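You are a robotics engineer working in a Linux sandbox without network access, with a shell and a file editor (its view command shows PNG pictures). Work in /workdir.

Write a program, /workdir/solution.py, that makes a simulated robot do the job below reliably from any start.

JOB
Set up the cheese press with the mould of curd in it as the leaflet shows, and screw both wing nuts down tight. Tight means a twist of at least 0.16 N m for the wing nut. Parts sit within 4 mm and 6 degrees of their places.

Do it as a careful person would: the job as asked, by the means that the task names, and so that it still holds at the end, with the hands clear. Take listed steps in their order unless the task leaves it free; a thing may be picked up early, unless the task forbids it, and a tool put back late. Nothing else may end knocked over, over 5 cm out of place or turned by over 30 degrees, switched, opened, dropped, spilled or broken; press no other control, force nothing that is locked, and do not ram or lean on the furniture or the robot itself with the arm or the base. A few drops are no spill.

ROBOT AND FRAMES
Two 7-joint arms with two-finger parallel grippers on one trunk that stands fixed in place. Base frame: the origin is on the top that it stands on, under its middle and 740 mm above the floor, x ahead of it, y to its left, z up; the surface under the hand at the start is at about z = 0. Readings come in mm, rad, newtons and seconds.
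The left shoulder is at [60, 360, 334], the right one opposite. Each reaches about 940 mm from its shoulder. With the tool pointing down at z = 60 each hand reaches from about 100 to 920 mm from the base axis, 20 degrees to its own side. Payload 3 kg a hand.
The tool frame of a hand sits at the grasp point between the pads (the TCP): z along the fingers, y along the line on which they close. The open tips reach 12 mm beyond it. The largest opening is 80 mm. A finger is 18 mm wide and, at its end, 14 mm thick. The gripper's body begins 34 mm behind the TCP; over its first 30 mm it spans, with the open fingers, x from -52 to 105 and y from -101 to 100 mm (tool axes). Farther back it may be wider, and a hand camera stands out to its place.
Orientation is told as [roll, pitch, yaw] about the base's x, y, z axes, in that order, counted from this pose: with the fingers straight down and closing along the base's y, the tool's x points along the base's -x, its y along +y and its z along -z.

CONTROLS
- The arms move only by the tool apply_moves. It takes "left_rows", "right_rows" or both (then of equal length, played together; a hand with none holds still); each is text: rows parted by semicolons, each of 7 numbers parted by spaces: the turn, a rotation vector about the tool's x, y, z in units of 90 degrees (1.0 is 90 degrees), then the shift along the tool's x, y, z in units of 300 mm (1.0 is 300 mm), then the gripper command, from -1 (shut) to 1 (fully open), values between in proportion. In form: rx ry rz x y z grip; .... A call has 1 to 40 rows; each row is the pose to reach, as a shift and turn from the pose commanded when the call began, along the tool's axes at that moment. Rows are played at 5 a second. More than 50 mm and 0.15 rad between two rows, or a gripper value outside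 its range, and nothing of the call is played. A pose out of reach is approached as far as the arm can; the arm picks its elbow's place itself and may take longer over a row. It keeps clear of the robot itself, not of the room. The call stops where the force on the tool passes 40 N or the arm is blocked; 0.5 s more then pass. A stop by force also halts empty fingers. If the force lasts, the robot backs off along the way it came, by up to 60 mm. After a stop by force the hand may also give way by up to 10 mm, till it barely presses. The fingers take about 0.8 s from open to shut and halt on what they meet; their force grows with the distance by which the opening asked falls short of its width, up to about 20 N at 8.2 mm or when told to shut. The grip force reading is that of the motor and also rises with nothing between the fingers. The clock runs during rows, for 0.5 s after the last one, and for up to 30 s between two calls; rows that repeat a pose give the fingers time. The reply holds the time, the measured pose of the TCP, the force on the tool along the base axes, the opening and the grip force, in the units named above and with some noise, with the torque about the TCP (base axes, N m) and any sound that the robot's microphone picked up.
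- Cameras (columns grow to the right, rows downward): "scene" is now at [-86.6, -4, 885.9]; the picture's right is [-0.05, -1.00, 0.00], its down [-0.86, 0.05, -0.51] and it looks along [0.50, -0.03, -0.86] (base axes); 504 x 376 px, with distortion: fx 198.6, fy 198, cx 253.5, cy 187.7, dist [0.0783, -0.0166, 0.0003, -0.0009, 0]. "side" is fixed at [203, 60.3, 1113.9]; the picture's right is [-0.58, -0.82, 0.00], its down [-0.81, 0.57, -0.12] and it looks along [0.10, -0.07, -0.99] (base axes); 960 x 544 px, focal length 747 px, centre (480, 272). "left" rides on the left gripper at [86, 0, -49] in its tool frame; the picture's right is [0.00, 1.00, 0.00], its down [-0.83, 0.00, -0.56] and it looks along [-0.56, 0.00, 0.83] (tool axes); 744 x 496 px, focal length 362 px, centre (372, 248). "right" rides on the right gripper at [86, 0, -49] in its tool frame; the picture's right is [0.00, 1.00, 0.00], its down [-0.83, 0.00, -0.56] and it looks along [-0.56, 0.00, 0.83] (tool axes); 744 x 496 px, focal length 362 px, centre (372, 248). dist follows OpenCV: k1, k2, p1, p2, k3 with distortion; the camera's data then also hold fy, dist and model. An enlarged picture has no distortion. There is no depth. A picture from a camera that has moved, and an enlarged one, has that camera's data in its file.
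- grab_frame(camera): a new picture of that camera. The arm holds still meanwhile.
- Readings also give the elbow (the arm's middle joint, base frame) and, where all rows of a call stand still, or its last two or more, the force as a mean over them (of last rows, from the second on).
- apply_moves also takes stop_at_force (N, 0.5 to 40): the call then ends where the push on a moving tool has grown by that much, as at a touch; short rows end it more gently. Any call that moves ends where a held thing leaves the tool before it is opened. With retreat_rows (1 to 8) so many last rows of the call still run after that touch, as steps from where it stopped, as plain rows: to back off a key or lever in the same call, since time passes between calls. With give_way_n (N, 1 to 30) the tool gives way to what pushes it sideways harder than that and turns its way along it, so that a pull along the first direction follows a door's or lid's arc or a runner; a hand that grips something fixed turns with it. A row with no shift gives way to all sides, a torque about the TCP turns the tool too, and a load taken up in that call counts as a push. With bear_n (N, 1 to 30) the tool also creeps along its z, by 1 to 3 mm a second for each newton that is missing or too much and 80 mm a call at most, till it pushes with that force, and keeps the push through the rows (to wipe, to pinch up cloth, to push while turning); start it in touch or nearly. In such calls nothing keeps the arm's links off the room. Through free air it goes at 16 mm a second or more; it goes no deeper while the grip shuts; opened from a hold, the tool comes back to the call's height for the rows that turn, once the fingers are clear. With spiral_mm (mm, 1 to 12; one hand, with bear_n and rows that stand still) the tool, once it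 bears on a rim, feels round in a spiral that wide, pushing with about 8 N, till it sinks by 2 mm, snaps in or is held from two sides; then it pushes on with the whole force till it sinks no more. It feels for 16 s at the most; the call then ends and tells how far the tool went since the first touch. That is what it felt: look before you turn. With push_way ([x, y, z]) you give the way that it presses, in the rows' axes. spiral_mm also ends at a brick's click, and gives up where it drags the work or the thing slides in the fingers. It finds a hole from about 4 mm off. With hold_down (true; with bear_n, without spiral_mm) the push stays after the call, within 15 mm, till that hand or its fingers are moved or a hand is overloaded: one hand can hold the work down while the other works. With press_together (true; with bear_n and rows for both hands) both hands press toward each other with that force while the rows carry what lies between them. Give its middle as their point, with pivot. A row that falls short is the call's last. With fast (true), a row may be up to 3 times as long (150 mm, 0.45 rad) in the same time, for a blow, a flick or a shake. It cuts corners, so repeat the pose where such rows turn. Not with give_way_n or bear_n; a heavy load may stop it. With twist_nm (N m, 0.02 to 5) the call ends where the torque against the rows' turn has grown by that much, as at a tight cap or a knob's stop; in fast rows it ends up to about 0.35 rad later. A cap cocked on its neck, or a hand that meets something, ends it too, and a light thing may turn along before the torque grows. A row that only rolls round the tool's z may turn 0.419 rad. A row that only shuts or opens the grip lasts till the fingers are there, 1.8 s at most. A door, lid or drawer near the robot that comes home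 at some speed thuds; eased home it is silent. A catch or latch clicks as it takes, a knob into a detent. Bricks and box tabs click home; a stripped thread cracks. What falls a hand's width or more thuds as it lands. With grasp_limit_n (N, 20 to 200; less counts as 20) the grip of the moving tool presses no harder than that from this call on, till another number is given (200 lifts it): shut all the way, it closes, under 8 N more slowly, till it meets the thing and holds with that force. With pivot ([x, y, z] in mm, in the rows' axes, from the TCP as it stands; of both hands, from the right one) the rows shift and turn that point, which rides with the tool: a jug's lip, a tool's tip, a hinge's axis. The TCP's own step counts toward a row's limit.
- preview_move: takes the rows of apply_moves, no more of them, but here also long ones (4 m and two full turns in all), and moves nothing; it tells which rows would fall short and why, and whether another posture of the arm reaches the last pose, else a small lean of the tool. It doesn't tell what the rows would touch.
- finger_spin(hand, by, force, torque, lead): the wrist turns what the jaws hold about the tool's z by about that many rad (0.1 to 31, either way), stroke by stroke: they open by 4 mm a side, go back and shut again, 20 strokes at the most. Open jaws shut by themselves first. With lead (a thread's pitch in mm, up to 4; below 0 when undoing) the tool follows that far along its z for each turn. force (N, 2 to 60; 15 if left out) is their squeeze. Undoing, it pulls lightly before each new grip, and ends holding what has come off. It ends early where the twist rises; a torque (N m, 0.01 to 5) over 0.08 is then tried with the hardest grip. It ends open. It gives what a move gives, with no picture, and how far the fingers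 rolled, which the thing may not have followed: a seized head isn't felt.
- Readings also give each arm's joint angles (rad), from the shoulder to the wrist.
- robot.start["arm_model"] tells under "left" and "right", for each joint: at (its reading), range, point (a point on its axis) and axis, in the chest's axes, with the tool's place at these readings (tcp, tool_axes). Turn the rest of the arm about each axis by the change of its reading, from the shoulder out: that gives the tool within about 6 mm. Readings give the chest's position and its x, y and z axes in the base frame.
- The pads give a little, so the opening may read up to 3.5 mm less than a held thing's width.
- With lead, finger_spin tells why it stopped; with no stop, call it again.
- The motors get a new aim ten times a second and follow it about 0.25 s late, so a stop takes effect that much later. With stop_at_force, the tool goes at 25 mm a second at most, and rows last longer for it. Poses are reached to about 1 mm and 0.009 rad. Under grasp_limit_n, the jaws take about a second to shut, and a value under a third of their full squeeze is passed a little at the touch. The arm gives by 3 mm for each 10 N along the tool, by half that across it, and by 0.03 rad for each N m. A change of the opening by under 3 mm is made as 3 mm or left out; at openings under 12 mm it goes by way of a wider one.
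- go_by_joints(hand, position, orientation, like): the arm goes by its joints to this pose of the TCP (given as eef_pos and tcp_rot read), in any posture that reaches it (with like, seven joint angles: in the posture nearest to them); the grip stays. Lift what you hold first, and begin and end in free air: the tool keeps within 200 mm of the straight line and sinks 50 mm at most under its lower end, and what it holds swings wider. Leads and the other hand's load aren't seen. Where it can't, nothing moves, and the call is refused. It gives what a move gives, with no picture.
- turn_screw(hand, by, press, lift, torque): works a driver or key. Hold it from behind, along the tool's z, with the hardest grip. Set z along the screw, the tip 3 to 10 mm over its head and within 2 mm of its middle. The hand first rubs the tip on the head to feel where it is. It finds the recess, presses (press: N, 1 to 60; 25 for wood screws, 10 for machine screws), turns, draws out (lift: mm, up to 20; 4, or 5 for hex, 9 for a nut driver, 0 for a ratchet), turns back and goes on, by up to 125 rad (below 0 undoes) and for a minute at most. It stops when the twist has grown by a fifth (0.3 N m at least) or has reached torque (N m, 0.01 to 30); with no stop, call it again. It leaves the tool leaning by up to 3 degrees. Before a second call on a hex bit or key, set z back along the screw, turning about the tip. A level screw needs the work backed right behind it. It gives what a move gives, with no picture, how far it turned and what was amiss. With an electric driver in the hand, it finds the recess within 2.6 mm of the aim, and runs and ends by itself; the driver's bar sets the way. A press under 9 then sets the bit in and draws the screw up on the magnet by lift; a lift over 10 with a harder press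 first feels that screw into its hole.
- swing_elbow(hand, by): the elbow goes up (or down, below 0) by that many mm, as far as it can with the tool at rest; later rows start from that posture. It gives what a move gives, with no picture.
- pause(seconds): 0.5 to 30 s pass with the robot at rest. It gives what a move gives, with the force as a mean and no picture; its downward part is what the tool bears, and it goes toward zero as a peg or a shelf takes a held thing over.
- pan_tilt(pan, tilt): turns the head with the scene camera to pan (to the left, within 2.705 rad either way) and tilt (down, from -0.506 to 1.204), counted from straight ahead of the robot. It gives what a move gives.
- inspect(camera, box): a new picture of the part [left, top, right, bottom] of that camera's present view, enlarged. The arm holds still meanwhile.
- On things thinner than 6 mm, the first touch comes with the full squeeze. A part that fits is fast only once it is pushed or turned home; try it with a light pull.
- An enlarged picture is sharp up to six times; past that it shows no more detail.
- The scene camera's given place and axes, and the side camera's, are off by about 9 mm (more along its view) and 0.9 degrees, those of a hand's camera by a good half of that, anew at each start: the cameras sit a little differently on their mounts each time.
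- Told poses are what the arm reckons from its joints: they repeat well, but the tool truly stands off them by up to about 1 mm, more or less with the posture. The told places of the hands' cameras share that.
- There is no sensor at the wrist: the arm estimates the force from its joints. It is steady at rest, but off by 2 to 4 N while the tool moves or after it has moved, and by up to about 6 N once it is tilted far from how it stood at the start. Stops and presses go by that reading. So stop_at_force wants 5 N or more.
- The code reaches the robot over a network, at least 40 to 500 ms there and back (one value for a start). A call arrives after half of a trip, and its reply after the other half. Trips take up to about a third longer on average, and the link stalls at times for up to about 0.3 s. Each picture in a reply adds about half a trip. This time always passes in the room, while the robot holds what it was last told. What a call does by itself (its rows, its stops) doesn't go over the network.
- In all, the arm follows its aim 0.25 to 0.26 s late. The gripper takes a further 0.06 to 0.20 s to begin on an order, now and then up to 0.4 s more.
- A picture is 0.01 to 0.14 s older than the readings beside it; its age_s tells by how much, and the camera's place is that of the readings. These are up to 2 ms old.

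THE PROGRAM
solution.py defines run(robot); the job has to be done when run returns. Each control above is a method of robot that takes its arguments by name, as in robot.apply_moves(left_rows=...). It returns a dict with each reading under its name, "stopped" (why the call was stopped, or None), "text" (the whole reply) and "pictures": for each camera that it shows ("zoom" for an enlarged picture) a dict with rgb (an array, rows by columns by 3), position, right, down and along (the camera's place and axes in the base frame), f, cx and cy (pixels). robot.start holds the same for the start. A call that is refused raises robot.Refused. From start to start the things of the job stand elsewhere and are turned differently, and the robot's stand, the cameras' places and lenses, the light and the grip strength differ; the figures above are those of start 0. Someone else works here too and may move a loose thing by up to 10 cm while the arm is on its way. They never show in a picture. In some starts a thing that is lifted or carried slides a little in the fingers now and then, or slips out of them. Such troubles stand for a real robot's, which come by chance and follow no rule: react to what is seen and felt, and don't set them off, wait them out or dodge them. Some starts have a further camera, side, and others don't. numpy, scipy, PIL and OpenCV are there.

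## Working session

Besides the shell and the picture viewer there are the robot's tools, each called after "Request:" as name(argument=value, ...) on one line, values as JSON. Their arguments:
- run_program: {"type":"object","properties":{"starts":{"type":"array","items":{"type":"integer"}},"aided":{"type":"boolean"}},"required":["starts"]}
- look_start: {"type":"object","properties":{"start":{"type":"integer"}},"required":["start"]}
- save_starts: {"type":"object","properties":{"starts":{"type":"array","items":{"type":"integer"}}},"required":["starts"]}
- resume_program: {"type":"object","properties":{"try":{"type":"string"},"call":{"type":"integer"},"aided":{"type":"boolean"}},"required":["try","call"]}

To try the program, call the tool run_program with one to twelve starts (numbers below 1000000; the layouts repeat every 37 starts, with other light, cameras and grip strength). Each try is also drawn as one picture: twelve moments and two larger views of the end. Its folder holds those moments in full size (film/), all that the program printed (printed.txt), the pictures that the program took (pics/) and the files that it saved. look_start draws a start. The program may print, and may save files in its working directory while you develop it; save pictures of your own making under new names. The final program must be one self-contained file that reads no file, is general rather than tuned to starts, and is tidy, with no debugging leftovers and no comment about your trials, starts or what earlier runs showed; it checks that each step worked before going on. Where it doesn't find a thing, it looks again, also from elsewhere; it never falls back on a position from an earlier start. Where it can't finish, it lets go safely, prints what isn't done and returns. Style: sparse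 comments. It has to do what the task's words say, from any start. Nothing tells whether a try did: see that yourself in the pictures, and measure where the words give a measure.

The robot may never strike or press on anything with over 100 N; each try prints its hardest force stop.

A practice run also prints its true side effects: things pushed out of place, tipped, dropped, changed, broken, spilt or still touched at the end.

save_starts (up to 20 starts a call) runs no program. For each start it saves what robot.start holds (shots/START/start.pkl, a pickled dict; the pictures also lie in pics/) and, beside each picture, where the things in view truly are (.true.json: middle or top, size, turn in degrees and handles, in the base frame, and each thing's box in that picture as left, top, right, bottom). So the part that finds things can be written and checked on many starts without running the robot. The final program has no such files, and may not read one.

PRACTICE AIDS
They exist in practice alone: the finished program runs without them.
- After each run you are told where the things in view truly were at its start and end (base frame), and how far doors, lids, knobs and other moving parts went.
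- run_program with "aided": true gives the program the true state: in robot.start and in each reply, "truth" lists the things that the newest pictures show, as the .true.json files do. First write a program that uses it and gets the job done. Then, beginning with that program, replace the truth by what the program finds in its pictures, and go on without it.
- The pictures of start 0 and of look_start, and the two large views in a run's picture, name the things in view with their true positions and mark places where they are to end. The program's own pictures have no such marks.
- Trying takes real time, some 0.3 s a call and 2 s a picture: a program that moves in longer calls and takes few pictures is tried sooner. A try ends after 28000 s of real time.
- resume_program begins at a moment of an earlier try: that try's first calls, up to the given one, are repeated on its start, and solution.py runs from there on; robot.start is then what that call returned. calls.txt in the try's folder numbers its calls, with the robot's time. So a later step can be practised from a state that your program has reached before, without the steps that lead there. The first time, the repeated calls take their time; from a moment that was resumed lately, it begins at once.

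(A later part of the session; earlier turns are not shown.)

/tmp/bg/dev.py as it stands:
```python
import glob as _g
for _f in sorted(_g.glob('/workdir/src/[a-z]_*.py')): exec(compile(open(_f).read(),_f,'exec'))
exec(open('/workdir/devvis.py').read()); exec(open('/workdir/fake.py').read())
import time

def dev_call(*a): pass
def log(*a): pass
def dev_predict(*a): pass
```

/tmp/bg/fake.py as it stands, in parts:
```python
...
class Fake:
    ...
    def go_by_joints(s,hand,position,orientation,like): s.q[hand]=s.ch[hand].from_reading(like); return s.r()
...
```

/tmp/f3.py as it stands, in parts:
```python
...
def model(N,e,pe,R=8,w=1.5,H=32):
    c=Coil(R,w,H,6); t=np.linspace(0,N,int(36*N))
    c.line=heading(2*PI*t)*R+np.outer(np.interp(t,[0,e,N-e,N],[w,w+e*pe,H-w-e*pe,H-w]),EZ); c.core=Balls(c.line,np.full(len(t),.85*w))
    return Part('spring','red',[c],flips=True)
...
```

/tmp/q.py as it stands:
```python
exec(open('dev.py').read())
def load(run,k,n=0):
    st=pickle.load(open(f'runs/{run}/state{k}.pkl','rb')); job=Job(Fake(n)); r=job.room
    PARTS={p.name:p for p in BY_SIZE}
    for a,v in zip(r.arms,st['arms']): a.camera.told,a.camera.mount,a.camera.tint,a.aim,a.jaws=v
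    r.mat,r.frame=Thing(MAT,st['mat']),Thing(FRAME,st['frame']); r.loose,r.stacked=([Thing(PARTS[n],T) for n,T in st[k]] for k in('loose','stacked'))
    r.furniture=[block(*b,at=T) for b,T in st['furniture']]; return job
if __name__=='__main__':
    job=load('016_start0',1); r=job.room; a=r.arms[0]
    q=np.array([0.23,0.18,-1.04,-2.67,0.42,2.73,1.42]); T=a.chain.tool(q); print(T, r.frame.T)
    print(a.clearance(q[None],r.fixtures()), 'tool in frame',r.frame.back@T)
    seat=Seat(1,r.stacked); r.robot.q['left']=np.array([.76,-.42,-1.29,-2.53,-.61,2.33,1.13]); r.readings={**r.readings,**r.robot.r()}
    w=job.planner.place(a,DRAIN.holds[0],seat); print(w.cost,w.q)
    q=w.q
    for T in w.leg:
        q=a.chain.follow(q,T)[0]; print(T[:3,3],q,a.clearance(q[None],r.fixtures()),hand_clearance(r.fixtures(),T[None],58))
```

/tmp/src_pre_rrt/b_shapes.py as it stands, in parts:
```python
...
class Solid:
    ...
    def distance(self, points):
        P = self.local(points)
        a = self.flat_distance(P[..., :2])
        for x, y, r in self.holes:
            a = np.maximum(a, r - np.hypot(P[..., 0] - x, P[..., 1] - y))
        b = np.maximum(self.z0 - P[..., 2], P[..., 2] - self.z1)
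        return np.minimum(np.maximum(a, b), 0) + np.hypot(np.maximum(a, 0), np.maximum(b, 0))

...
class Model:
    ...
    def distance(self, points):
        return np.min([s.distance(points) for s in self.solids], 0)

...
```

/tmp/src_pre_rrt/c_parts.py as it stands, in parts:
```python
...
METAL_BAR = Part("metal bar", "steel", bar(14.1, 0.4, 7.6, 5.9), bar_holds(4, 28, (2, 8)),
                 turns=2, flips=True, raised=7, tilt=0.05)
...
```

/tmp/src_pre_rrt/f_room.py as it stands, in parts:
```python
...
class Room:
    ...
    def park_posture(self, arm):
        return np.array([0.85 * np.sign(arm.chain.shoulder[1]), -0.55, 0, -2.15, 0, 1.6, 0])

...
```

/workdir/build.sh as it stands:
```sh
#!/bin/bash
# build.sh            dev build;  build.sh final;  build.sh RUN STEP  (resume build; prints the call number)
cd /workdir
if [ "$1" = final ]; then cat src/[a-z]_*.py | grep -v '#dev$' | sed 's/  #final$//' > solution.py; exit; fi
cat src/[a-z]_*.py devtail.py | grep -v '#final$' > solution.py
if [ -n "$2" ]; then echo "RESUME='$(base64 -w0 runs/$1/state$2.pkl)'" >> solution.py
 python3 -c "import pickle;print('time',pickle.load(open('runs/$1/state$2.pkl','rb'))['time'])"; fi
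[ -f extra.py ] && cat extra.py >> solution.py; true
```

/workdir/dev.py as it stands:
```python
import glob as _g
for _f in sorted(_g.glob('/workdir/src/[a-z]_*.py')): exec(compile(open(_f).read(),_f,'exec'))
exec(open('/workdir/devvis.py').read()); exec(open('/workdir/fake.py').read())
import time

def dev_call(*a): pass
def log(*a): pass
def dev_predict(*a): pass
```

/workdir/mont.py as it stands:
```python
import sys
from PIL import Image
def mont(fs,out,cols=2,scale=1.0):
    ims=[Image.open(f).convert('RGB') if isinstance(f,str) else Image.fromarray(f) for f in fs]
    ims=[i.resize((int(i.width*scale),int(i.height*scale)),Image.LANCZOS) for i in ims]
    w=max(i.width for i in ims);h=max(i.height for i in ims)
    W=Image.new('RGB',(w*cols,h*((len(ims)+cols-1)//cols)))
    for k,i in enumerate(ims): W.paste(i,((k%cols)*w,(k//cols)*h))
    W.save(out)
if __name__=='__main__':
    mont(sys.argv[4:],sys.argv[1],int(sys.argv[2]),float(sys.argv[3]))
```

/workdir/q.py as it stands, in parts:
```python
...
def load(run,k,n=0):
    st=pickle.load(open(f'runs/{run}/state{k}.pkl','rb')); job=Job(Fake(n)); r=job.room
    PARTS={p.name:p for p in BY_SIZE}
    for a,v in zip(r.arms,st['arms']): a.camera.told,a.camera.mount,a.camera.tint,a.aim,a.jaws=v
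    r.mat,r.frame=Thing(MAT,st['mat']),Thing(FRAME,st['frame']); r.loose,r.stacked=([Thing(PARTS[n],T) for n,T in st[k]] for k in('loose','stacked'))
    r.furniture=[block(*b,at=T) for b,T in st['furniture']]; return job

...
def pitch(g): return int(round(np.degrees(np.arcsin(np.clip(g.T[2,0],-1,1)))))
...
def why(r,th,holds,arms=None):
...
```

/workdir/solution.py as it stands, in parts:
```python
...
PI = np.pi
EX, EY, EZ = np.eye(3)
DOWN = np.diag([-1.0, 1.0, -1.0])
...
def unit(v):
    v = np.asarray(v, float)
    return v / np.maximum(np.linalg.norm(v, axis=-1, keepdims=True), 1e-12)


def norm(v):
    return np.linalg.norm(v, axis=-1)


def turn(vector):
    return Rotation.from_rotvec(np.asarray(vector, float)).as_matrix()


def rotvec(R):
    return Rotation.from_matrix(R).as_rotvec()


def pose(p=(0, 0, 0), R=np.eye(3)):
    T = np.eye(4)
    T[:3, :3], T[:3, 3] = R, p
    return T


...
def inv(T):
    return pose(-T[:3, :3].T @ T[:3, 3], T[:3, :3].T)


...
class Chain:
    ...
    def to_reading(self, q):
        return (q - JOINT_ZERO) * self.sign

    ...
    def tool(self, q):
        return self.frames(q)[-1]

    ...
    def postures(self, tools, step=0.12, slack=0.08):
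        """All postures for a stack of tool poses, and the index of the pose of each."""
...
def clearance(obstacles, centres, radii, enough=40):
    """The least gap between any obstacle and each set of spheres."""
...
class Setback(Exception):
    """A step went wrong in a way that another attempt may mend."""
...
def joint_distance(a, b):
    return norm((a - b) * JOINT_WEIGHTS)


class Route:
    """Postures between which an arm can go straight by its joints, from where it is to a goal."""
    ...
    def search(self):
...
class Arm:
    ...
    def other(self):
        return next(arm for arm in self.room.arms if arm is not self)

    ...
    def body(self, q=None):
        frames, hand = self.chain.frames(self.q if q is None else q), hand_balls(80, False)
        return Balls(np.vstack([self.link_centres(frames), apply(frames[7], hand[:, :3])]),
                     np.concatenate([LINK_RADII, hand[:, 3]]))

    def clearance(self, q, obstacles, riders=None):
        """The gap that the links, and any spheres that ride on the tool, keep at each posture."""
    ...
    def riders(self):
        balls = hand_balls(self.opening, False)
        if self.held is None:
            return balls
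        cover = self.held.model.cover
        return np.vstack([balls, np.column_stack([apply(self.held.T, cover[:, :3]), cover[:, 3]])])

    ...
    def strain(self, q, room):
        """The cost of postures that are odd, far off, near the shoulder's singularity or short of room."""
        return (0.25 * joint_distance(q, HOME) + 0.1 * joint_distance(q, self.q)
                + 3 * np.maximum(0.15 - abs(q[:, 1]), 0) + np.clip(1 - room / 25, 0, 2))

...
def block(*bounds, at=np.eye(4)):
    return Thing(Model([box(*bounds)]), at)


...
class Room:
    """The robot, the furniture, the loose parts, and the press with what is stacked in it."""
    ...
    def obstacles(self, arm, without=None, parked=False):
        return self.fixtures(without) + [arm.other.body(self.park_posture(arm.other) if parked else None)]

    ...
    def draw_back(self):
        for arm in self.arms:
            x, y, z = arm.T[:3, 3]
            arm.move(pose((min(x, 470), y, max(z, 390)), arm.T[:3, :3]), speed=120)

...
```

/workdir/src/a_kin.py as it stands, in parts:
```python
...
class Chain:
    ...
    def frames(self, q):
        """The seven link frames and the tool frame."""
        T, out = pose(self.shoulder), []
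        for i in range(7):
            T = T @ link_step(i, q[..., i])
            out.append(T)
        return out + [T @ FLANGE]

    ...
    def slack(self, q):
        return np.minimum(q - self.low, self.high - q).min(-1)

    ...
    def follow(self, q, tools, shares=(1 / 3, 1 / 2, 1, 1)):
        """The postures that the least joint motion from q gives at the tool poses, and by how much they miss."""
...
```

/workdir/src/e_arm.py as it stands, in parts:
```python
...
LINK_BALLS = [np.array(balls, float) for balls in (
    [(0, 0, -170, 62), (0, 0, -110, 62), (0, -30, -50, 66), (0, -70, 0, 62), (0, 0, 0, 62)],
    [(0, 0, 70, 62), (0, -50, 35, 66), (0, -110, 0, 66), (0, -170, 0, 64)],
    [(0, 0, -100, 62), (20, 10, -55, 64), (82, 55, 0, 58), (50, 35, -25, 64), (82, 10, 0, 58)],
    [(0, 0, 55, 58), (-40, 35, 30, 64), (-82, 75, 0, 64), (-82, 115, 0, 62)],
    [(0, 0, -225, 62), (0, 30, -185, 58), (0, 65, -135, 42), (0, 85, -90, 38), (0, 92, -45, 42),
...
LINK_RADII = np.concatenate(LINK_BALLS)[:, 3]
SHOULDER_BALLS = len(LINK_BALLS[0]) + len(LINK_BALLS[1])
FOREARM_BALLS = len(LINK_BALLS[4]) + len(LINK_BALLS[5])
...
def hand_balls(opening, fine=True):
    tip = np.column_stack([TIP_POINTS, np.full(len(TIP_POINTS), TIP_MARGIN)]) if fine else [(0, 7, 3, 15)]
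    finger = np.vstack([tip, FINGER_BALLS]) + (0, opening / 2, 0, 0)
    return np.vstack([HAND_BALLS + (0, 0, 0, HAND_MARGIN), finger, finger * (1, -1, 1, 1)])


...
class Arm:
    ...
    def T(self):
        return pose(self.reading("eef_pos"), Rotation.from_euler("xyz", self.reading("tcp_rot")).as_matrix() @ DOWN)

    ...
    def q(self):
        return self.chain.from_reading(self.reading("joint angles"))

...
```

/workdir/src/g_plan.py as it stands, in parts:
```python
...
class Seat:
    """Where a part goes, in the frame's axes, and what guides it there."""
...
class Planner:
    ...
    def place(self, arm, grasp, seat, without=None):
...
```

```bash
cd /workdir && cat /tmp/p3.out | python3 -c "
import sys,re
for l in sys.stdin:
    p=l.strip().split(' | '); print(p[0],' | '.join(x for x in p[1:] if 'FAIL' in x or x.count('~')>1 or '[' in x or 'unseen' in x or any(float(v)>2.2 for v in re.findall(r'[lr>](\d\.\d)',x))),p[-1].split()[-1] if len(p)>1 else '')"; cat > /tmp/a1.py <<'EOF'
exec(open('/workdir/q.py').read())
job=load('040_start75',10,1); r=job.room; P=job.planner
for a in r.arms: r.robot.q[a.side]=r.park_posture(a)
r.readings={**r.readings,**r.robot.r()}
print(r.frame.T[:3,3],[(t.model.name,t.middle.round(1)) for t in r.loose])
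seat=Seat(10,r.stacked); th=[t for t in r.loose if t.model is METAL_BAR][0]; print(th.T)
why(r,th,METAL_BAR.holds)
for g in METAL_BAR.holds:
    if g.final and g.wide==g.ajar: print(pitch(g),g.T[:3,3].round(),[round(P.place(a,g,seat,th).cost,1) for a in r.arms])
EOF
OMP_NUM_THREADS=1 python3 /tmp/a1.py | cut -c1-170
```

```text
18   30
19  wing l0.9p0~90 l1.3p60~11 r0.8p0>1.1 [153s] 175 175
20  wing l0.6p0~90 l1.2p-40~11 l0.5p0>0.4 [35s] | wing l0.9p0~90 l1.2p-40~11 l0.8p0>0.6 [25s] 91 91
21  wash r2.3p0>0.7d0 | wing l0.6p0~90 l1.1p60~11 l0.5p0>0.6 [39s] | wing l1.2p0~90 l1.2p-40~11 l0.5p0>0.4 [24s] 87 87
22  spri l2.5p51>0.3 | wing l0.6p0~90 l1.6p60~11 l0.4p0>1.4 [17s] 43 43
23   26
24   35
25  wing l1.2p0S~90 r1.3p-40~11 r0.8p0>0.9 [18s] 64 64
26  spri FAIL@[143. 428.  16.] | wash r2.5p-15>0.9d0 43
27   28
28   32
29  spri FAIL@[166. 398.  16.] 32
30  spri FAIL@[172. 332.  16.] | wash r2.3p0>0.7d0 | wing l1.4p0~90 l1.2p-40~11 l0.5p0>0.4 [33s] 68 68
31  wing l0.3p-90~90 l1.1p70~23 l0.5p0>1.4 [21s] 50 50
32  wing r1.1p0~90 l1.1p70~23 l0.4p0>1.1 [23s] 53 53
33   31
34  wash r2.3p0>0.7d0 | wing l1.8p80~90 l1.1p70~23 l0.5p0>0.6 [27s] | wing l1.9p0~90 l1.3p-50~23 l0.5p0>0.4 [20s] 68 68
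35   26
36  wing l0.6p0~90 l1.0p70~11 l0.7p0>0.4 [30s] 54 54
[314.825  53.704  11.806] [('metal bar', array([216.6, 674.6,  -0.2])), ('washer', array([ 312.6, -320.1,   23.4])), ('washer', array([ 259.5, -320.1,   23.3])), ('wing n
[[  1.     -0.      0.005 216.597]
 [  0.002   0.978  -0.208 675.475]
 [ -0.005   0.208   0.978  -4.14 ]
 [  0.      0.      0.      1.   ]]
28 [-12.   0.   8.] [np.float64(0.3), np.float64(0.6)]
16 [-18.   0.   9.] [np.float64(0.3), np.float64(0.6)]
4 [-26.   0.   9.] [np.float64(0.4), np.float64(0.7)]
28 [-9.  0. 14.] [np.float64(0.3), np.float64(0.6)]
40 [-7.  0.  8.] [np.float64(0.8), np.float64(0.5)]
16 [-16.   0.  15.] [np.float64(0.3), np.float64(0.6)]
28 [-32.   0.   8.] [np.float64(0.3), np.float64(0.7)]
4 [-25.   0.  15.] [np.float64(0.4), np.float64(0.6)]
-10 [-31.   0.   9.] [np.float64(0.4), np.float64(0.7)]
40 [-3.  0. 12.] [np.float64(0.8), np.float64(0.5)]
14 [-41.   0.   9.] [np.float64(0.3), np.float64(0.6)]
28 [-29.   0.  14.] [np.float64(0.3), np.float64(0.6)]
-10 [-32.   0.  15.] [np.float64(0.4), np.float64(0.7)]
0 [-48.   0.   9.] [np.float64(0.5), np.float64(0.7)]
14 [-39.   0.  15.] [np.float64(0.3), np.float64(0.6)]
0 [-48.   0.  15.] [np.float64(0.5), np.float64(0.7)]
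28 [-50.   0.   8.] [np.float64(0.3), np.float64(0.8)]
28 [-47.   0.  14.] [np.float64(0.3), np.float64(0.8)]
```

```bash
cd /workdir && sed -n '/STEP 6/,/no room/p' runs/040_start80/log.txt | cut -c1-330; grep -i -B1 -A1 refus runs/040_start8/calls.txt | head -12 | cut -c1-200; sed -n '/STEP 14/,/STEP 15/p' runs/040_start8/log.txt | cut -c1-150 | head -40
```

```text
[486] === STEP 6 washer
[505]   s70 locate 0.79/78 0.78
[507]   s71 locate 0.80/86 0.78
[510]   s72 locate 0.67/86 0.67
[514]   s73 locate 0.76/87 0.75
[517] pick washer right [ 418.32 -220.73   24.16] tilt 0.00 pitch 30.00
[519] opening 21.70 24
[523]   s74 hold 0.89/64 0.89 [-0.7  -0.4  -0.34  0.04  0.06  0.02]
[528]   s75 press 0.61/305 [ 0.96  0.03  0.   -0.   -0.   -0.43]
[532]   TEXT ['right hand out of reach, approached as far as the arm can: row 6 (row 6: the arm would meet the other arm; short by 5.0 mm and 0.0 rad)']
[532] SETBACK the right arm stopped: it fell short
[532]   s76 hold 0.84/64 0.84 [ 0.01  0.03 -0.02  0.01  0.04  0.  ]
[535]   s77 press 0.63/270 [-0.13 -0.32 -0.   -0.    0.   -0.01]
[538]   TEXT ['right hand out of reach, approached as far as the arm can: row 7 (row 7: the arm would meet the other arm; short by 9.0 mm and 0.0 rad)']
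[538] SETBACK the right arm stopped: it fell short
[538] SETBACK there is no room to put the washer down
[964] === STEP 14 wing nut
[970]   s158 locate 0.58/99 0.54
[972]   s159 locate 0.65/95 0.61
[974]   s160 locate 0.63/95 0.59
[979]   s161 locate 0.64/93 0.60
[981] pick wing nut left [366.56 379.22  23.78] tilt 0.00 pitch 0.00
[984] opening 49.20 49.50
[988]   s162 hold 0.55/83 0.55 [-0.33 -0.25 -0.37 -0.44 -0.07  0.03]
[990] SETBACK go_by_joints was refused: it found no way there; nothing moved
[990]   s163 hold 0.54/83 0.54 [ 0.23  0.06 -0.15  0.15 -0.2  -0.09]
[992] SETBACK go_by_joints was refused: it found no way there; nothing moved
[992] SETBACK go_by_joints was refused: it found no way there; nothing moved
[996]   posture left [-0.34 -0.44  0.01 -1.28  2.56  3.57 -0.67] got [-0.24 -0.44 -0.01 -1.3   2.37  3.59 -0.53]
[996] SETBACK go_by_joints was refused: it found no way there; nothing moved
[996] SETBACK go_by_joints was refused: it found no way there; nothing moved
[996] SETBACK go_by_joints was refused: it found no way there; nothing moved
[996] SETBACK go_by_joints was refused: it found no way there; nothing moved
[996] SETBACK go_by_joints was refused: it found no way there; nothing moved
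[1003]   posture left [-0.6  -0.05  0.   -1.39  2.28  3.6  -0.57] got [-0.48 -0.05 -0.1  -1.4   2.24  3.6  -0.54]
[1005] SETBACK go_by_joints was refused: it found no way there; nothing moved
[1018] no touch
[1020] put down wing nut [ 427.99 -287.59   24.15] [-0. -0.  1.]
[1026]   s164 locate 0.61/95 0.56
[1028]   s165 locate 0.59/101 0.49
[1031]   s166 locate 0.61/101 0.56
[1035]   s167 locate 0.59/93 0.53
[1038] pick wing nut left [ 428.28 -287.45   24.24] tilt 0.00 pitch 0.00
[1041] opening 49.20 49.50
[1044]   s168 hold 0.55/83 0.55 [-0.15 -0.27 -0.01 -0.27 -0.15 -0.02]
[1051]   s169 press 0.48/646 [-0.39 -0.04 -0.   -0.   -0.   -0.03]
[1055]   s170 hold 0.53/83 0.53 [-0.02  0.11  0.02  0.58 -0.03 -0.4 ]
[1055]   s171 guide 0.43/267 [-0.12  0.07  0.08  0.    0.    0.  ]
[1058]   s172 hold 0.54/83 0.54 [-0.13 -0.02  0.09  0.01 -0.09 -0.11]
[1062]   stop apply_moves the force on the tool changed by as much as was as [0.5 0.4 3.3]
[1069]   drift left [-1.12 -0.06 -0.04 -2.28 -0.01  2.22 -1.16] -> [-1.24 -0.06  0.09 -2.29 -0.    2.24  3.15] got [-1.14 -0.06 -0.01 -2.29 -0.01  2.2
[1070] thread [0. 0. 0.] 3.40 sank 0.30 rise 2.60 [-0.5  2.3  1.2]
[1079]   drift left [-1.14 -0.07 -0.01 -2.29 -0.01  2.23  3.16] -> [-1.02 -0.07 -0.14 -2.27 -0.01  2.19 -0.46] got [-0.95 -0.07 -0.21 -2.28 -0.01  2.2
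[1081]   s173 hold 0.47/83 0.47 [-0.24 -0.04  0.03  0.04 -1.13 -0.19]
[1084]   stop apply_moves the force on the tool changed by as much as was as [0.3 0.5 2.7]
[1091]   drift left [-0.91 -0.05 -0.24 -2.27 -0.04  2.21 -1.12] -> [-1.03 -0.07 -0.12 -2.31 -0.02  2.27  3.16] got [-0.96 -0.07 -0.18 -2.3  -0.03  2.2
```

```bash
cd /workdir && grep -l "preview_move" runs/*/calls.txt | head; grep -rh -i "would\|short by" runs/0[0-3]*/printed.txt runs/*/log.txt 2>/dev/null | sed 's/[0-9.]\+/N/g' | sed 's/^\[N\]//' | cut -c1-220 | sort | uniq -c | sort -rn | head -30; cat exp.sh; cat /tmp/*.py | grep -c preview
```

```text
runs/004_start25/calls.txt
runs/008_start0/calls.txt
runs/010_start0/calls.txt
runs/012_start0/calls.txt
runs/012_start35/calls.txt
runs/013_start37/calls.txt
runs/013_start38/calls.txt
runs/013_start41/calls.txt
runs/013_start49/calls.txt
runs/013_start50/calls.txt
      2    TEXT ['right hand out of reach, approached as far as the arm can: row N (row N: the arm would meet the other arm; short by N mm and N rad)']
      1 right hand would fall short: row N (row N: the arm would meet the robot's body; short by N mm and N rad; another posture of the arm reaches the last pose)
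      1 (N, N, N) right hand would fall short: row N, N, N, N, N, N, N, N, N, N, N, N, N, N, N, N, N, N, N, N, N, N, N, N, N (row N: the arm would meet the other arm; short by N mm and N rad; no clear posture reaches the last po
      1 (-N, N, N) right hand would fall short: row N, N, N, N, N, N, N, N, N, N, N, N, N, N, N, N, N, N, N, N, N, N, N, N, N, N, N, N, N, N, N, N, N (row N: the arm would meet the robot's body; short by N mm and N rad; no clear
      1 (-N, N, N) right hand would fall short: row N, N, N, N, N, N, N, N, N, N, N, N, N, N, N, N, N, N, N, N, N, N, N, N, N, N, N, N (row N: the arm would meet the robot's body; short by N mm and N rad; another posture of the 
      1 (-N, N, -N) right hand would fall short: row N, N, N, N, N, N, N, N, N, N, N, N, N, N, N, N, N, N, N, N, N, N, N, N, N, N, N, N, N, N, N, N, N (row N: the arm would meet the robot's body; short by N mm and N rad; no clea
      1    TEXT ["left hand out of reach, approached as far as the arm can: row N (row N: the arm would meet the robot's body; short by N mm and N rad)"]
#!/bin/bash
# usage: exp.sh  (experiment body on stdin)
cat /workdir/src/a_kin.py /workdir/devlib.py - > /workdir/solution.py
1
```

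```bash
cd /workdir && cat > /tmp/exp_col.py <<'EOF'

import re
def run(robot):
    room=Room(robot); rng=np.random.default_rng(int(abs(robot.start['left_eef_pos'][0])*10)%100000); out=[]; gos=[]
    room.furniture=[block(130,900,-900,900,-50,280),block(520,900,-900,900,0,1100),block(-400,1000,-1200,1200,-50,60)]
    room.draw_back(); room.furniture=[block(150,900,-900,900,-50,275),block(500,900,-900,900,0,400),block(650,900,-900,900,0,1100),block(-400,1000,-1200,1200,-50,60)]
    def go(arm,goal):
        obs=room.obstacles(arm)
        for via in Route(arm,goal,obs).search()[1:]:
            parts=int(joint_distance(via,arm.q))+1
            for q in np.linspace(arm.q,via,parts+1)[1:]:
                T=arm.chain.tool(q); q0=arm.q; rec=dict(side=arm.side,q0=q0,q=q,other=arm.other.q)
                try: reply=robot.go_by_joints(hand=arm.side,position=T[:3,3].tolist(),orientation=Rotation.from_matrix(T[:3,:3]@DOWN).as_euler('xyz').tolist(),like=arm.chain.to_reading(q).tolist())
                except robot.Refused as e: rec['refused']=str(e); gos.append(rec); raise Setback('ref')
                room.readings={**room.readings,**reply}; rec['got']=arm.q; rec['stop']=reply.get('stopped'); gos.append(rec); arm.aim=arm.T
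                if norm(arm.body().centres-arm.body(q).centres).max()>70: raise Setback('left')
    for rnd in range(4):
        arm=room.arms[rnd%2]; s=1 if arm.side=='left' else -1
        for _ in range(4):
            try: go(arm.other,room.park_posture(arm.other)); break
            except Setback: pass
        for k in range(16):
            for _ in range(200):
                p=np.array([rng.uniform(120,450),s*rng.uniform(-420,520),rng.uniform(120,420)])
                R=turn(EZ*rng.uniform(-PI,PI))@turn(EY*rng.uniform(-.9,1.1))@DOWN
                q,_i=arm.chain.postures(pose(p,R),.09,.11)
                if not len(q): continue
                g=arm.clearance(q,room.obstacles(arm),arm.riders()); own=arm.clearance(q,room.stand+[arm.other.body()],arm.riders()); q=q[(g>12)&(own<38)]
                if len(q): break
            else: continue
            q=q[np.argmin(arm.strain(q,25)+rng.uniform(0,.5,len(q)))]
            try: go(arm,q)
            except Setback: continue
            for j in range(14):
                d=unit(rng.normal(size=3))*(1,1,1); w=unit(rng.normal(size=3))*rng.uniform(0,1.0)*(j%2)
                steps=[pose(arm.T[:3,3]+d*8*i,turn(w*i/30)@arm.T[:3,:3]) for i in range(1,31)]
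                rows=[]
                for T in steps:
                    D=inv(arm.T)@T; rows.append(' '.join(f'{v:.5f}' for v in [*rotvec(D[:3,:3])/(PI/2),*D[:3,3]/300,1]))
                try: t=robot.preview_move(**{arm.side+'_rows':';'.join(rows)})['text']
                except robot.Refused as e: t='REF '+str(e)
                out.append(dict(side=arm.side,q=arm.q,other=arm.other.q,T=arm.T,steps=np.array(steps),text=[l for l in t.split('\n') if 'short' in l or 'REF' in l]))
            pickle.dump((out,gos),open('col.pkl','wb'))
    print(len(out),len(gos),sum('refused' in g for g in gos))
EOF
./build.sh; cat /tmp/exp_col.py >> solution.py; python3 -c "import ast;ast.parse(open('solution.py').read())"
```

```text
(no output)
```

Request:
run_program(starts=[0,1])

```text
start 0: the program ran to its end; ended at 480 s after 1110 calls; force stops 0; side effects: none; picture: runs/041_start0/film.png
truly, at the start (base frame, mm): cheese press frame middle [318.0, 40.0, 135.0], turned -90.0 degrees; whey dish middle [305.0, 325.0, 24.0], turned -90.0 degrees; drain plate middle [462.0, 325.0, 23.0], turned -90.0 degrees; mould of curd middle [472.0, -225.0, 55.0], turned -90.0 degrees; round follower middle [285.0, -220.0, 26.0], turned -90.0 degrees; pusher block middle [442.0, -374.0, 40.0], turned 29.0 degrees; wooden press bar middle [380.0, 208.0, 31.0], turned 0.0 degrees; metal top bar middle [380.0, -128.0, 26.0], turned 0.0 degrees; thick washer middle [260.0, -320.0, 24.0], turned -90.0 degrees; thick washer middle [366.0, -320.0, 24.0], turned -90.0 degrees; pressure spring middle [194.0, 180.0, 16.0], turned -24.0 degrees; thick washer middle [313.0, -320.0, 24.0], turned -90.0 degrees; thick washer middle [419.0, -320.0, 24.0], turned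 -90.0 degrees; pressure spring middle [336.0, 449.0, 28.0], turned -32.0 degrees; wing nut middle [420.0, 427.0, 24.0], turned -90.0 degrees; wing nut middle [490.0, 427.0, 24.0], turned -90.0 degrees
truly, at the end (base frame, mm): cheese press frame middle [318.0, 40.0, 135.0], turned -90.0 degrees; whey dish middle [305.0, 325.0, 24.0], turned -90.0 degrees; drain plate middle [462.0, 325.0, 23.0], turned -90.0 degrees; mould of curd middle [472.0, -225.0, 55.0], turned -90.0 degrees; round follower middle [285.0, -220.0, 26.0], turned -90.0 degrees; pusher block middle [442.0, -374.0, 40.0], turned 29.0 degrees; wooden press bar middle [380.0, 208.0, 31.0], turned 0.0 degrees; metal top bar middle [380.0, -128.0, 26.0], turned 0.0 degrees; thick washer middle [260.0, -320.0, 24.0], turned -90.0 degrees; thick washer middle [366.0, -320.0, 24.0], turned -90.0 degrees; pressure spring middle [194.0, 180.0, 16.0], turned -24.0 degrees; thick washer middle [313.0, -320.0, 24.0], turned -90.0 degrees; thick washer middle [419.0, -320.0, 24.0], turned -90.0 degrees; pressure spring middle [336.0, 449.0, 28.0], turned -32.0 degrees; wing nut middle [420.0, 427.0, 24.0], turned -90.0 degrees; wing nut middle [490.0, 427.0, 24.0], turned -90.0 degrees
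868 240 1

start 1: the program ran to its end; ended at 720 s after 1123 calls; force stops 0; side effects: none; picture: runs/041_start1/film.png
truly, at the start (base frame, mm): cheese press frame middle [318.0, 53.0, 135.0], turned 1.0 degrees; whey dish middle [305.0, 325.0, 24.0], turned -90.0 degrees; drain plate middle [462.0, 325.0, 23.0], turned -90.0 degrees; mould of curd middle [472.0, -225.0, 55.0], turned -90.0 degrees; round follower middle [187.0, -173.0, 20.0], turned -143.0 degrees; pusher block middle [313.0, -232.0, 40.0], turned 168.0 degrees; wooden press bar middle [380.0, 208.0, 31.0], turned 0.0 degrees; metal top bar middle [380.0, -128.0, 26.0], turned 0.0 degrees; thick washer middle [260.0, -320.0, 24.0], turned -90.0 degrees; thick washer middle [366.0, -320.0, 24.0], turned -90.0 degrees; pressure spring middle [197.0, 439.0, 10.0], turned -94.0 degrees; thick washer middle [313.0, -320.0, 24.0], turned -90.0 degrees; thick washer middle [419.0, -320.0, 24.0], turned -90.0 degrees; pressure spring middle [325.0, 430.0, 28.0], turned -90.0 degrees; wing nut middle [401.0, 458.0, 22.0], turned -88.0 degrees; wing nut middle [490.0, 427.0, 24.0], turned -90.0 degrees
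truly, at the end (base frame, mm): cheese press frame middle [318.0, 53.0, 135.0], turned 1.0 degrees; whey dish middle [305.0, 325.0, 24.0], turned -90.0 degrees; drain plate middle [462.0, 325.0, 23.0], turned -90.0 degrees; mould of curd middle [472.0, -225.0, 55.0], turned -90.0 degrees; round follower middle [187.0, -173.0, 20.0], turned -143.0 degrees; pusher block middle [313.0, -232.0, 40.0], turned 168.0 degrees; wooden press bar middle [380.0, 208.0, 31.0], turned 0.0 degrees; metal top bar middle [380.0, -128.0, 26.0], turned 0.0 degrees; thick washer middle [260.0, -320.0, 24.0], turned -90.0 degrees; thick washer middle [366.0, -320.0, 24.0], turned -90.0 degrees; pressure spring middle [197.0, 439.0, 10.0], turned -94.0 degrees; thick washer middle [313.0, -320.0, 24.0], turned -90.0 degrees; thick washer middle [419.0, -320.0, 24.0], turned -90.0 degrees; pressure spring middle [325.0, 430.0, 28.0], turned -90.0 degrees; wing nut middle [401.0, 458.0, 22.0], turned -88.0 degrees; wing nut middle [490.0, 427.0, 24.0], turned -90.0 degrees
868 253 2
```

```bash
cd /workdir && cat > /tmp/c1.py <<'EOF'
exec(open('/workdir/dev.py').read())
import re,collections
r=Room(Fake(0)); AR={a.side:a for a in r.arms}
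out=[];gos=[]
for s in (0,1):
    o,g=pickle.load(open(f'runs/041_start{s}/col.pkl','rb')); out+=o; gos+=g
np.set_printoptions(suppress=True,precision=2,linewidth=200)
why=collections.Counter(); rows=[]
for o in out:
    m=o['text'] and re.search(r'\(row (\d+): ([^;]*); short by ([\d.]+) mm and ([\d.]+) rad',o['text'][0])
    why[m.group(2) if m else (o['text'][0][:80] if o['text'] else 'ok')]+=1
    a=AR[o['side']]; q=o['q']; qs=[]
    for T in o['steps']: q=a.chain.follow(q,T)[0]; qs.append(q)
    o['qs']=np.array(qs); o['row']=int(m.group(1)) if m else None; o['why']=m.group(2) if m else None; o['by']=float(m.group(3)) if m else None
print(why)
pickle.dump((out,gos),open('/tmp/col.pkl','wb'))
for g in gos:
    a=AR[g['side']]; qq=np.linspace(g['q0'],g['q'],30); P=a.chain.tool(qq)[:,:3,3]
    g['sink']=min(P[0,2],P[-1,2])-P[:,2].min(); g['own']=a.clearance(qq,[],hand_balls(80,False)).min(); g['stand']=a.clearance(qq,r.stand,hand_balls(80,False)).min(); g['oth']=a.clearance(qq,[a.other.body(g['other'])],hand_balls(80,False)).min()
    if 'refused' in g: print(g['side'],g['q0'],g['q'],{k:round(float(g[k])) for k in('sink','own','stand','oth')},a.chain.slack(g['q']).round(2),g['refused'][:40])
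print('max sink ok',sorted(round(g['sink']) for g in gos if 'got' in g)[-8:])
print('posture miss',np.sort([abs(g['got']-g['q']).max() for g in gos if 'got' in g])[-30:])
EOF
OMP_NUM_THREADS=1 python3 /tmp/c1.py
```

```text
Counter({'ok': 1188, "the arm would meet the robot's body": 155, 'the arm is stretched': 154, 'the arm would meet the other arm': 152, 'joint 2, 4 at its end (1 is at the shoulder)': 29, 'joint 2, 7 at its end (1 is at the shoulder)': 10, 'joint 4 at its end (1 is at the shoulder)': 7, 'joint 7 at its end (1 is at the shoulder)': 6, 'joint 5, 6 at its end (1 is at the shoulder)': 6, 'joint 5 at its end (1 is at the shoulder)': 6, 'joint 4, 7 at its end (1 is at the shoulder)': 5, 'joint 3 at its end (1 is at the shoulder)': 4, 'joint 3, 7 at its end (1 is at the shoulder)': 3, 'joint 2 at its end (1 is at the shoulder)': 2, 'joint 4, 5 at its end (1 is at the shoulder)': 2, 'joint 6, 7 at its end (1 is at the shoulder)': 2, 'joint 6 at its end (1 is at the shoulder)': 1, 'joint 2, 4, 7 at its end (1 is at the shoulder)': 1, 'joint 4, 6 at its end (1 is at the shoulder)': 1, 'joint 2, 5 at its end (1 is at the shoulder)': 1, 'joint 5, 7 at its end (1 is at the shoulder)': 1})
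right [-0.41 -0.18  0.69 -1.87  0.06  1.63  0.9 ] [-0.18  0.15  1.56 -1.6   0.17  1.67  1.76] {'sink': 8, 'own': 40, 'stand': 14, 'oth': 2} 0.32 it found no way there; nothing moved
right [-0.03  0.19  1.35 -1.8  -0.17  1.62 -2.3 ] [ 0.45  0.35  0.96 -1.81  0.    1.46 -2.64] {'sink': 0, 'own': 40, 'stand': 39, 'oth': 24} 1.01 it found no way there; nothing moved
left [ 0.54 -0.73 -0.68 -1.77 -0.53  1.63  2.17] [ 0.39 -1.14 -0.07 -2.   -0.45  1.32  2.22] {'sink': 0, 'own': 40, 'stand': 40, 'oth': 40} 0.59 it found no way there; nothing moved
max sink ok [11, 11, 11, 12, 13, 16, 17, 24]
posture miss [0.09 0.09 0.09 0.09 0.1  0.1  0.1  0.1  0.1  0.1  0.1  0.1  0.1  0.1  0.1  0.1  0.1  0.11 0.11 0.11 0.12 0.12 0.12 0.13 0.14 0.18 0.18 0.21 0.25 0.28]
```

```bash
cd /workdir && cat > /tmp/c2.py <<'EOF'
exec(open('/workdir/dev.py').read())
r=Room(Fake(0)); AR={a.side:a for a in r.arms}
out,gos=pickle.load(open('/tmp/col.pkl','rb'))
np.set_printoptions(suppress=True,precision=2,linewidth=200)
for g in gos:
    if 'refused' in g:
        a=AR[g['side']]
        for q in (g['q0'],g['q']): T=a.chain.tool(q); print(g['side'],T[:3,3].round(),T[:3,2],'elbow',a.chain.frames(q)[3][:3,3].round(),'other',g['other'])
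names=[f'L{k+1}.{i}' for k,b in enumerate(LINK_BALLS) for i in range(len(b))]+[f'H{tuple(int(v) for v in b[:3])}' for b in hand_balls(80,False)]
def nearest(a,q,qo):
    B=a.body(q); O=a.other.body(qo); n=len(LINK_RADII)
    d=cdist(B.centres[SHOULDER_BALLS:],O.centres)-B.radii[SHOULDER_BALLS:,None]-O.radii; i,j=np.unravel_index(d.argmin(),d.shape)
    res={'other':(d.min(),names[i+SHOULDER_BALLS],names[j])}
    k=n-FOREARM_BALLS; d=cdist(B.centres[k:],B.centres[:SHOULDER_BALLS])-B.radii[k:,None]-B.radii[:SHOULDER_BALLS]; i,j=np.unravel_index(d.argmin(),d.shape)
    res['own']=(d.min(),names[i+k],names[j])
    for nm,t in zip(('mast','footL','footR'),r.stand):
        d=t.distance(B.centres[SHOULDER_BALLS:])-B.radii[SHOULDER_BALLS:]; res[nm]=(d.min(),names[d.argmin()+SHOULDER_BALLS],str(B.centres[SHOULDER_BALLS+d.argmin()].round()))
    return res
import collections
tab=collections.defaultdict(list)
for o in out:
    a=AR[o['side']]
    if o['why'] and 'meet' in o['why']:
        k=o['row']-1; res=nearest(a,o['qs'][k],o['other']); nm=min(res,key=lambda n:res[n][0])
        if abs(np.diff(o['qs'][:k+1],axis=0)).max(initial=0)>.25: continue
        tab[(o['why'][-9:],nm,res[nm][1][:2] if res[nm][1][0]=='L' else 'H',res[nm][2][:2] if nm in('own','other') else '')].append(round(res[nm][0]))
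for k in sorted(tab): print(k,sorted(tab[k]))
EOF
OMP_NUM_THREADS=1 python3 /tmp/c2.py | cut -c1-260
```

```text
right [ 530. -199.  461.] [-0.08 -0.08 -0.99] elbow [  85. -314.  656.] other [ 0.83 -0.55  0.02 -2.15  0.01  1.6  -0.01]
right [164. 201. 526.] [-0.3   0.12 -0.95] elbow [ 122. -288.  646.] other [ 0.83 -0.55  0.02 -2.15  0.01  1.6  -0.01]
right [240. 140. 397.] [-0.06 -0.21 -0.98] elbow [ 139. -282.  641.] other [ 0.82 -0.55  0.02 -2.15  0.01  1.6  -0.01]
right [147. 125. 316.] [-0.33 -0.47 -0.82] elbow [ 167. -233.  615.] other [ 0.82 -0.55  0.02 -2.15  0.01  1.6  -0.01]
left [426.  91. 667.] [ 0.39 -0.14 -0.91] elbow [-53. 231. 612.] other [-0.82 -0.55 -0.02 -2.15 -0.01  1.6   0.01]
left [235. 297. 718.] [ 0.49 -0.21 -0.84] elbow [-172.  259.  540.] other [-0.82 -0.55 -0.02 -2.15 -0.01  1.6   0.01]
("ot's body", 'footL', 'H', '') [-8, 8]
("ot's body", 'footR', 'H', '') [-18, 8]
("ot's body", 'mast', 'H', '') [-100, -93, -86, -82, -78, -78, -76, -75, -75, -74, -74, -74, -73, -72, -72, -67, -66, -66, -66, -64, -36, -25, -20, 25]
("ot's body", 'mast', 'L3', '') [-58, -11, -3, 9, 21, 28]
("ot's body", 'mast', 'L4', '') [-22, -15, -7, 0]
("ot's body", 'mast', 'L5', '') [-110, -103, -101, -97, -96, -94, -92, -88, -88, -83, -82, -81, -78, -77, -72, -68, -53, -46, -29, 9]
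("ot's body", 'mast', 'L6', '') [-105, -102, -95, -93, -86, -86, -84, -83, -79, -77, -39]
("ot's body", 'own', 'H', 'L1') [-42, -36, -26, -22, -12, -11, -9, -7, -7, -6, -6, -6, -6, -5, -5, -5, -5, -5, -4, -3, -3, -3, -1, -1, -1, 0, 0, 0, 0, 0, 1, 1, 2, 2, 4, 6, 7, 7, 9, 16, 25, 43]
("ot's body", 'own', 'H', 'L2') [-56, -48, -38, -34, -33, -30, -29, -26, -25, -20, -19, -19, -19, -18, -16, -14, -11, -11, -10, -9, -9, -7, -5, -4, -2, 0, 1, 2, 4, 7, 8, 8, 16, 23, 29]
("ot's body", 'own', 'L5', 'L1') [0, 4]
("ot's body", 'own', 'L5', 'L2') [-19, -2, 5, 17, 29, 33]
("ot's body", 'own', 'L6', 'L2') [33]
('other arm', 'mast', 'L3', '') [-47, 4, 17]
('other arm', 'mast', 'L4', '') [-114, -103, -94, -86, -64, -64, -63, -56, -37, -34, -26, -1, 7, 17]
('other arm', 'mast', 'L5', '') [-94, -89, -87, -84, -79, -78, -75, -73, -70, -69, -67, -65, -60, -55, -54, -52, -51, -50, -50, -48, -46, -45, -45, -44, -44, -44, -43, -42, -42, -37, -32, -32, -27, -25, -24, -21, -21, -18, -17, -17, -16, -14, -14, -12, -10, -6
('other arm', 'other', 'H', 'L2') [-5, 1, 1, 5, 9, 9, 9, 11, 11, 11, 11, 11, 12, 12, 12, 12, 13, 13, 13, 13, 13, 14, 14, 15, 15, 16, 16, 18, 19, 21, 21, 22, 22, 22, 23, 24, 25, 27, 29]
('other arm', 'other', 'H', 'L3') [-3, 0, 4, 4]
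('other arm', 'other', 'L5', 'L2') [-48, -40, -5, -4, -3, -2, 13]
('other arm', 'other', 'L5', 'L3') [-49, -43, -37, -22, -19, -14, -8, -1, 2, 4, 7, 10, 10, 11, 11, 13]
('other arm', 'other', 'L6', 'L2') [4, 6, 17, 22]
('other arm', 'other', 'L6', 'L3') [4, 10, 10, 11]
```

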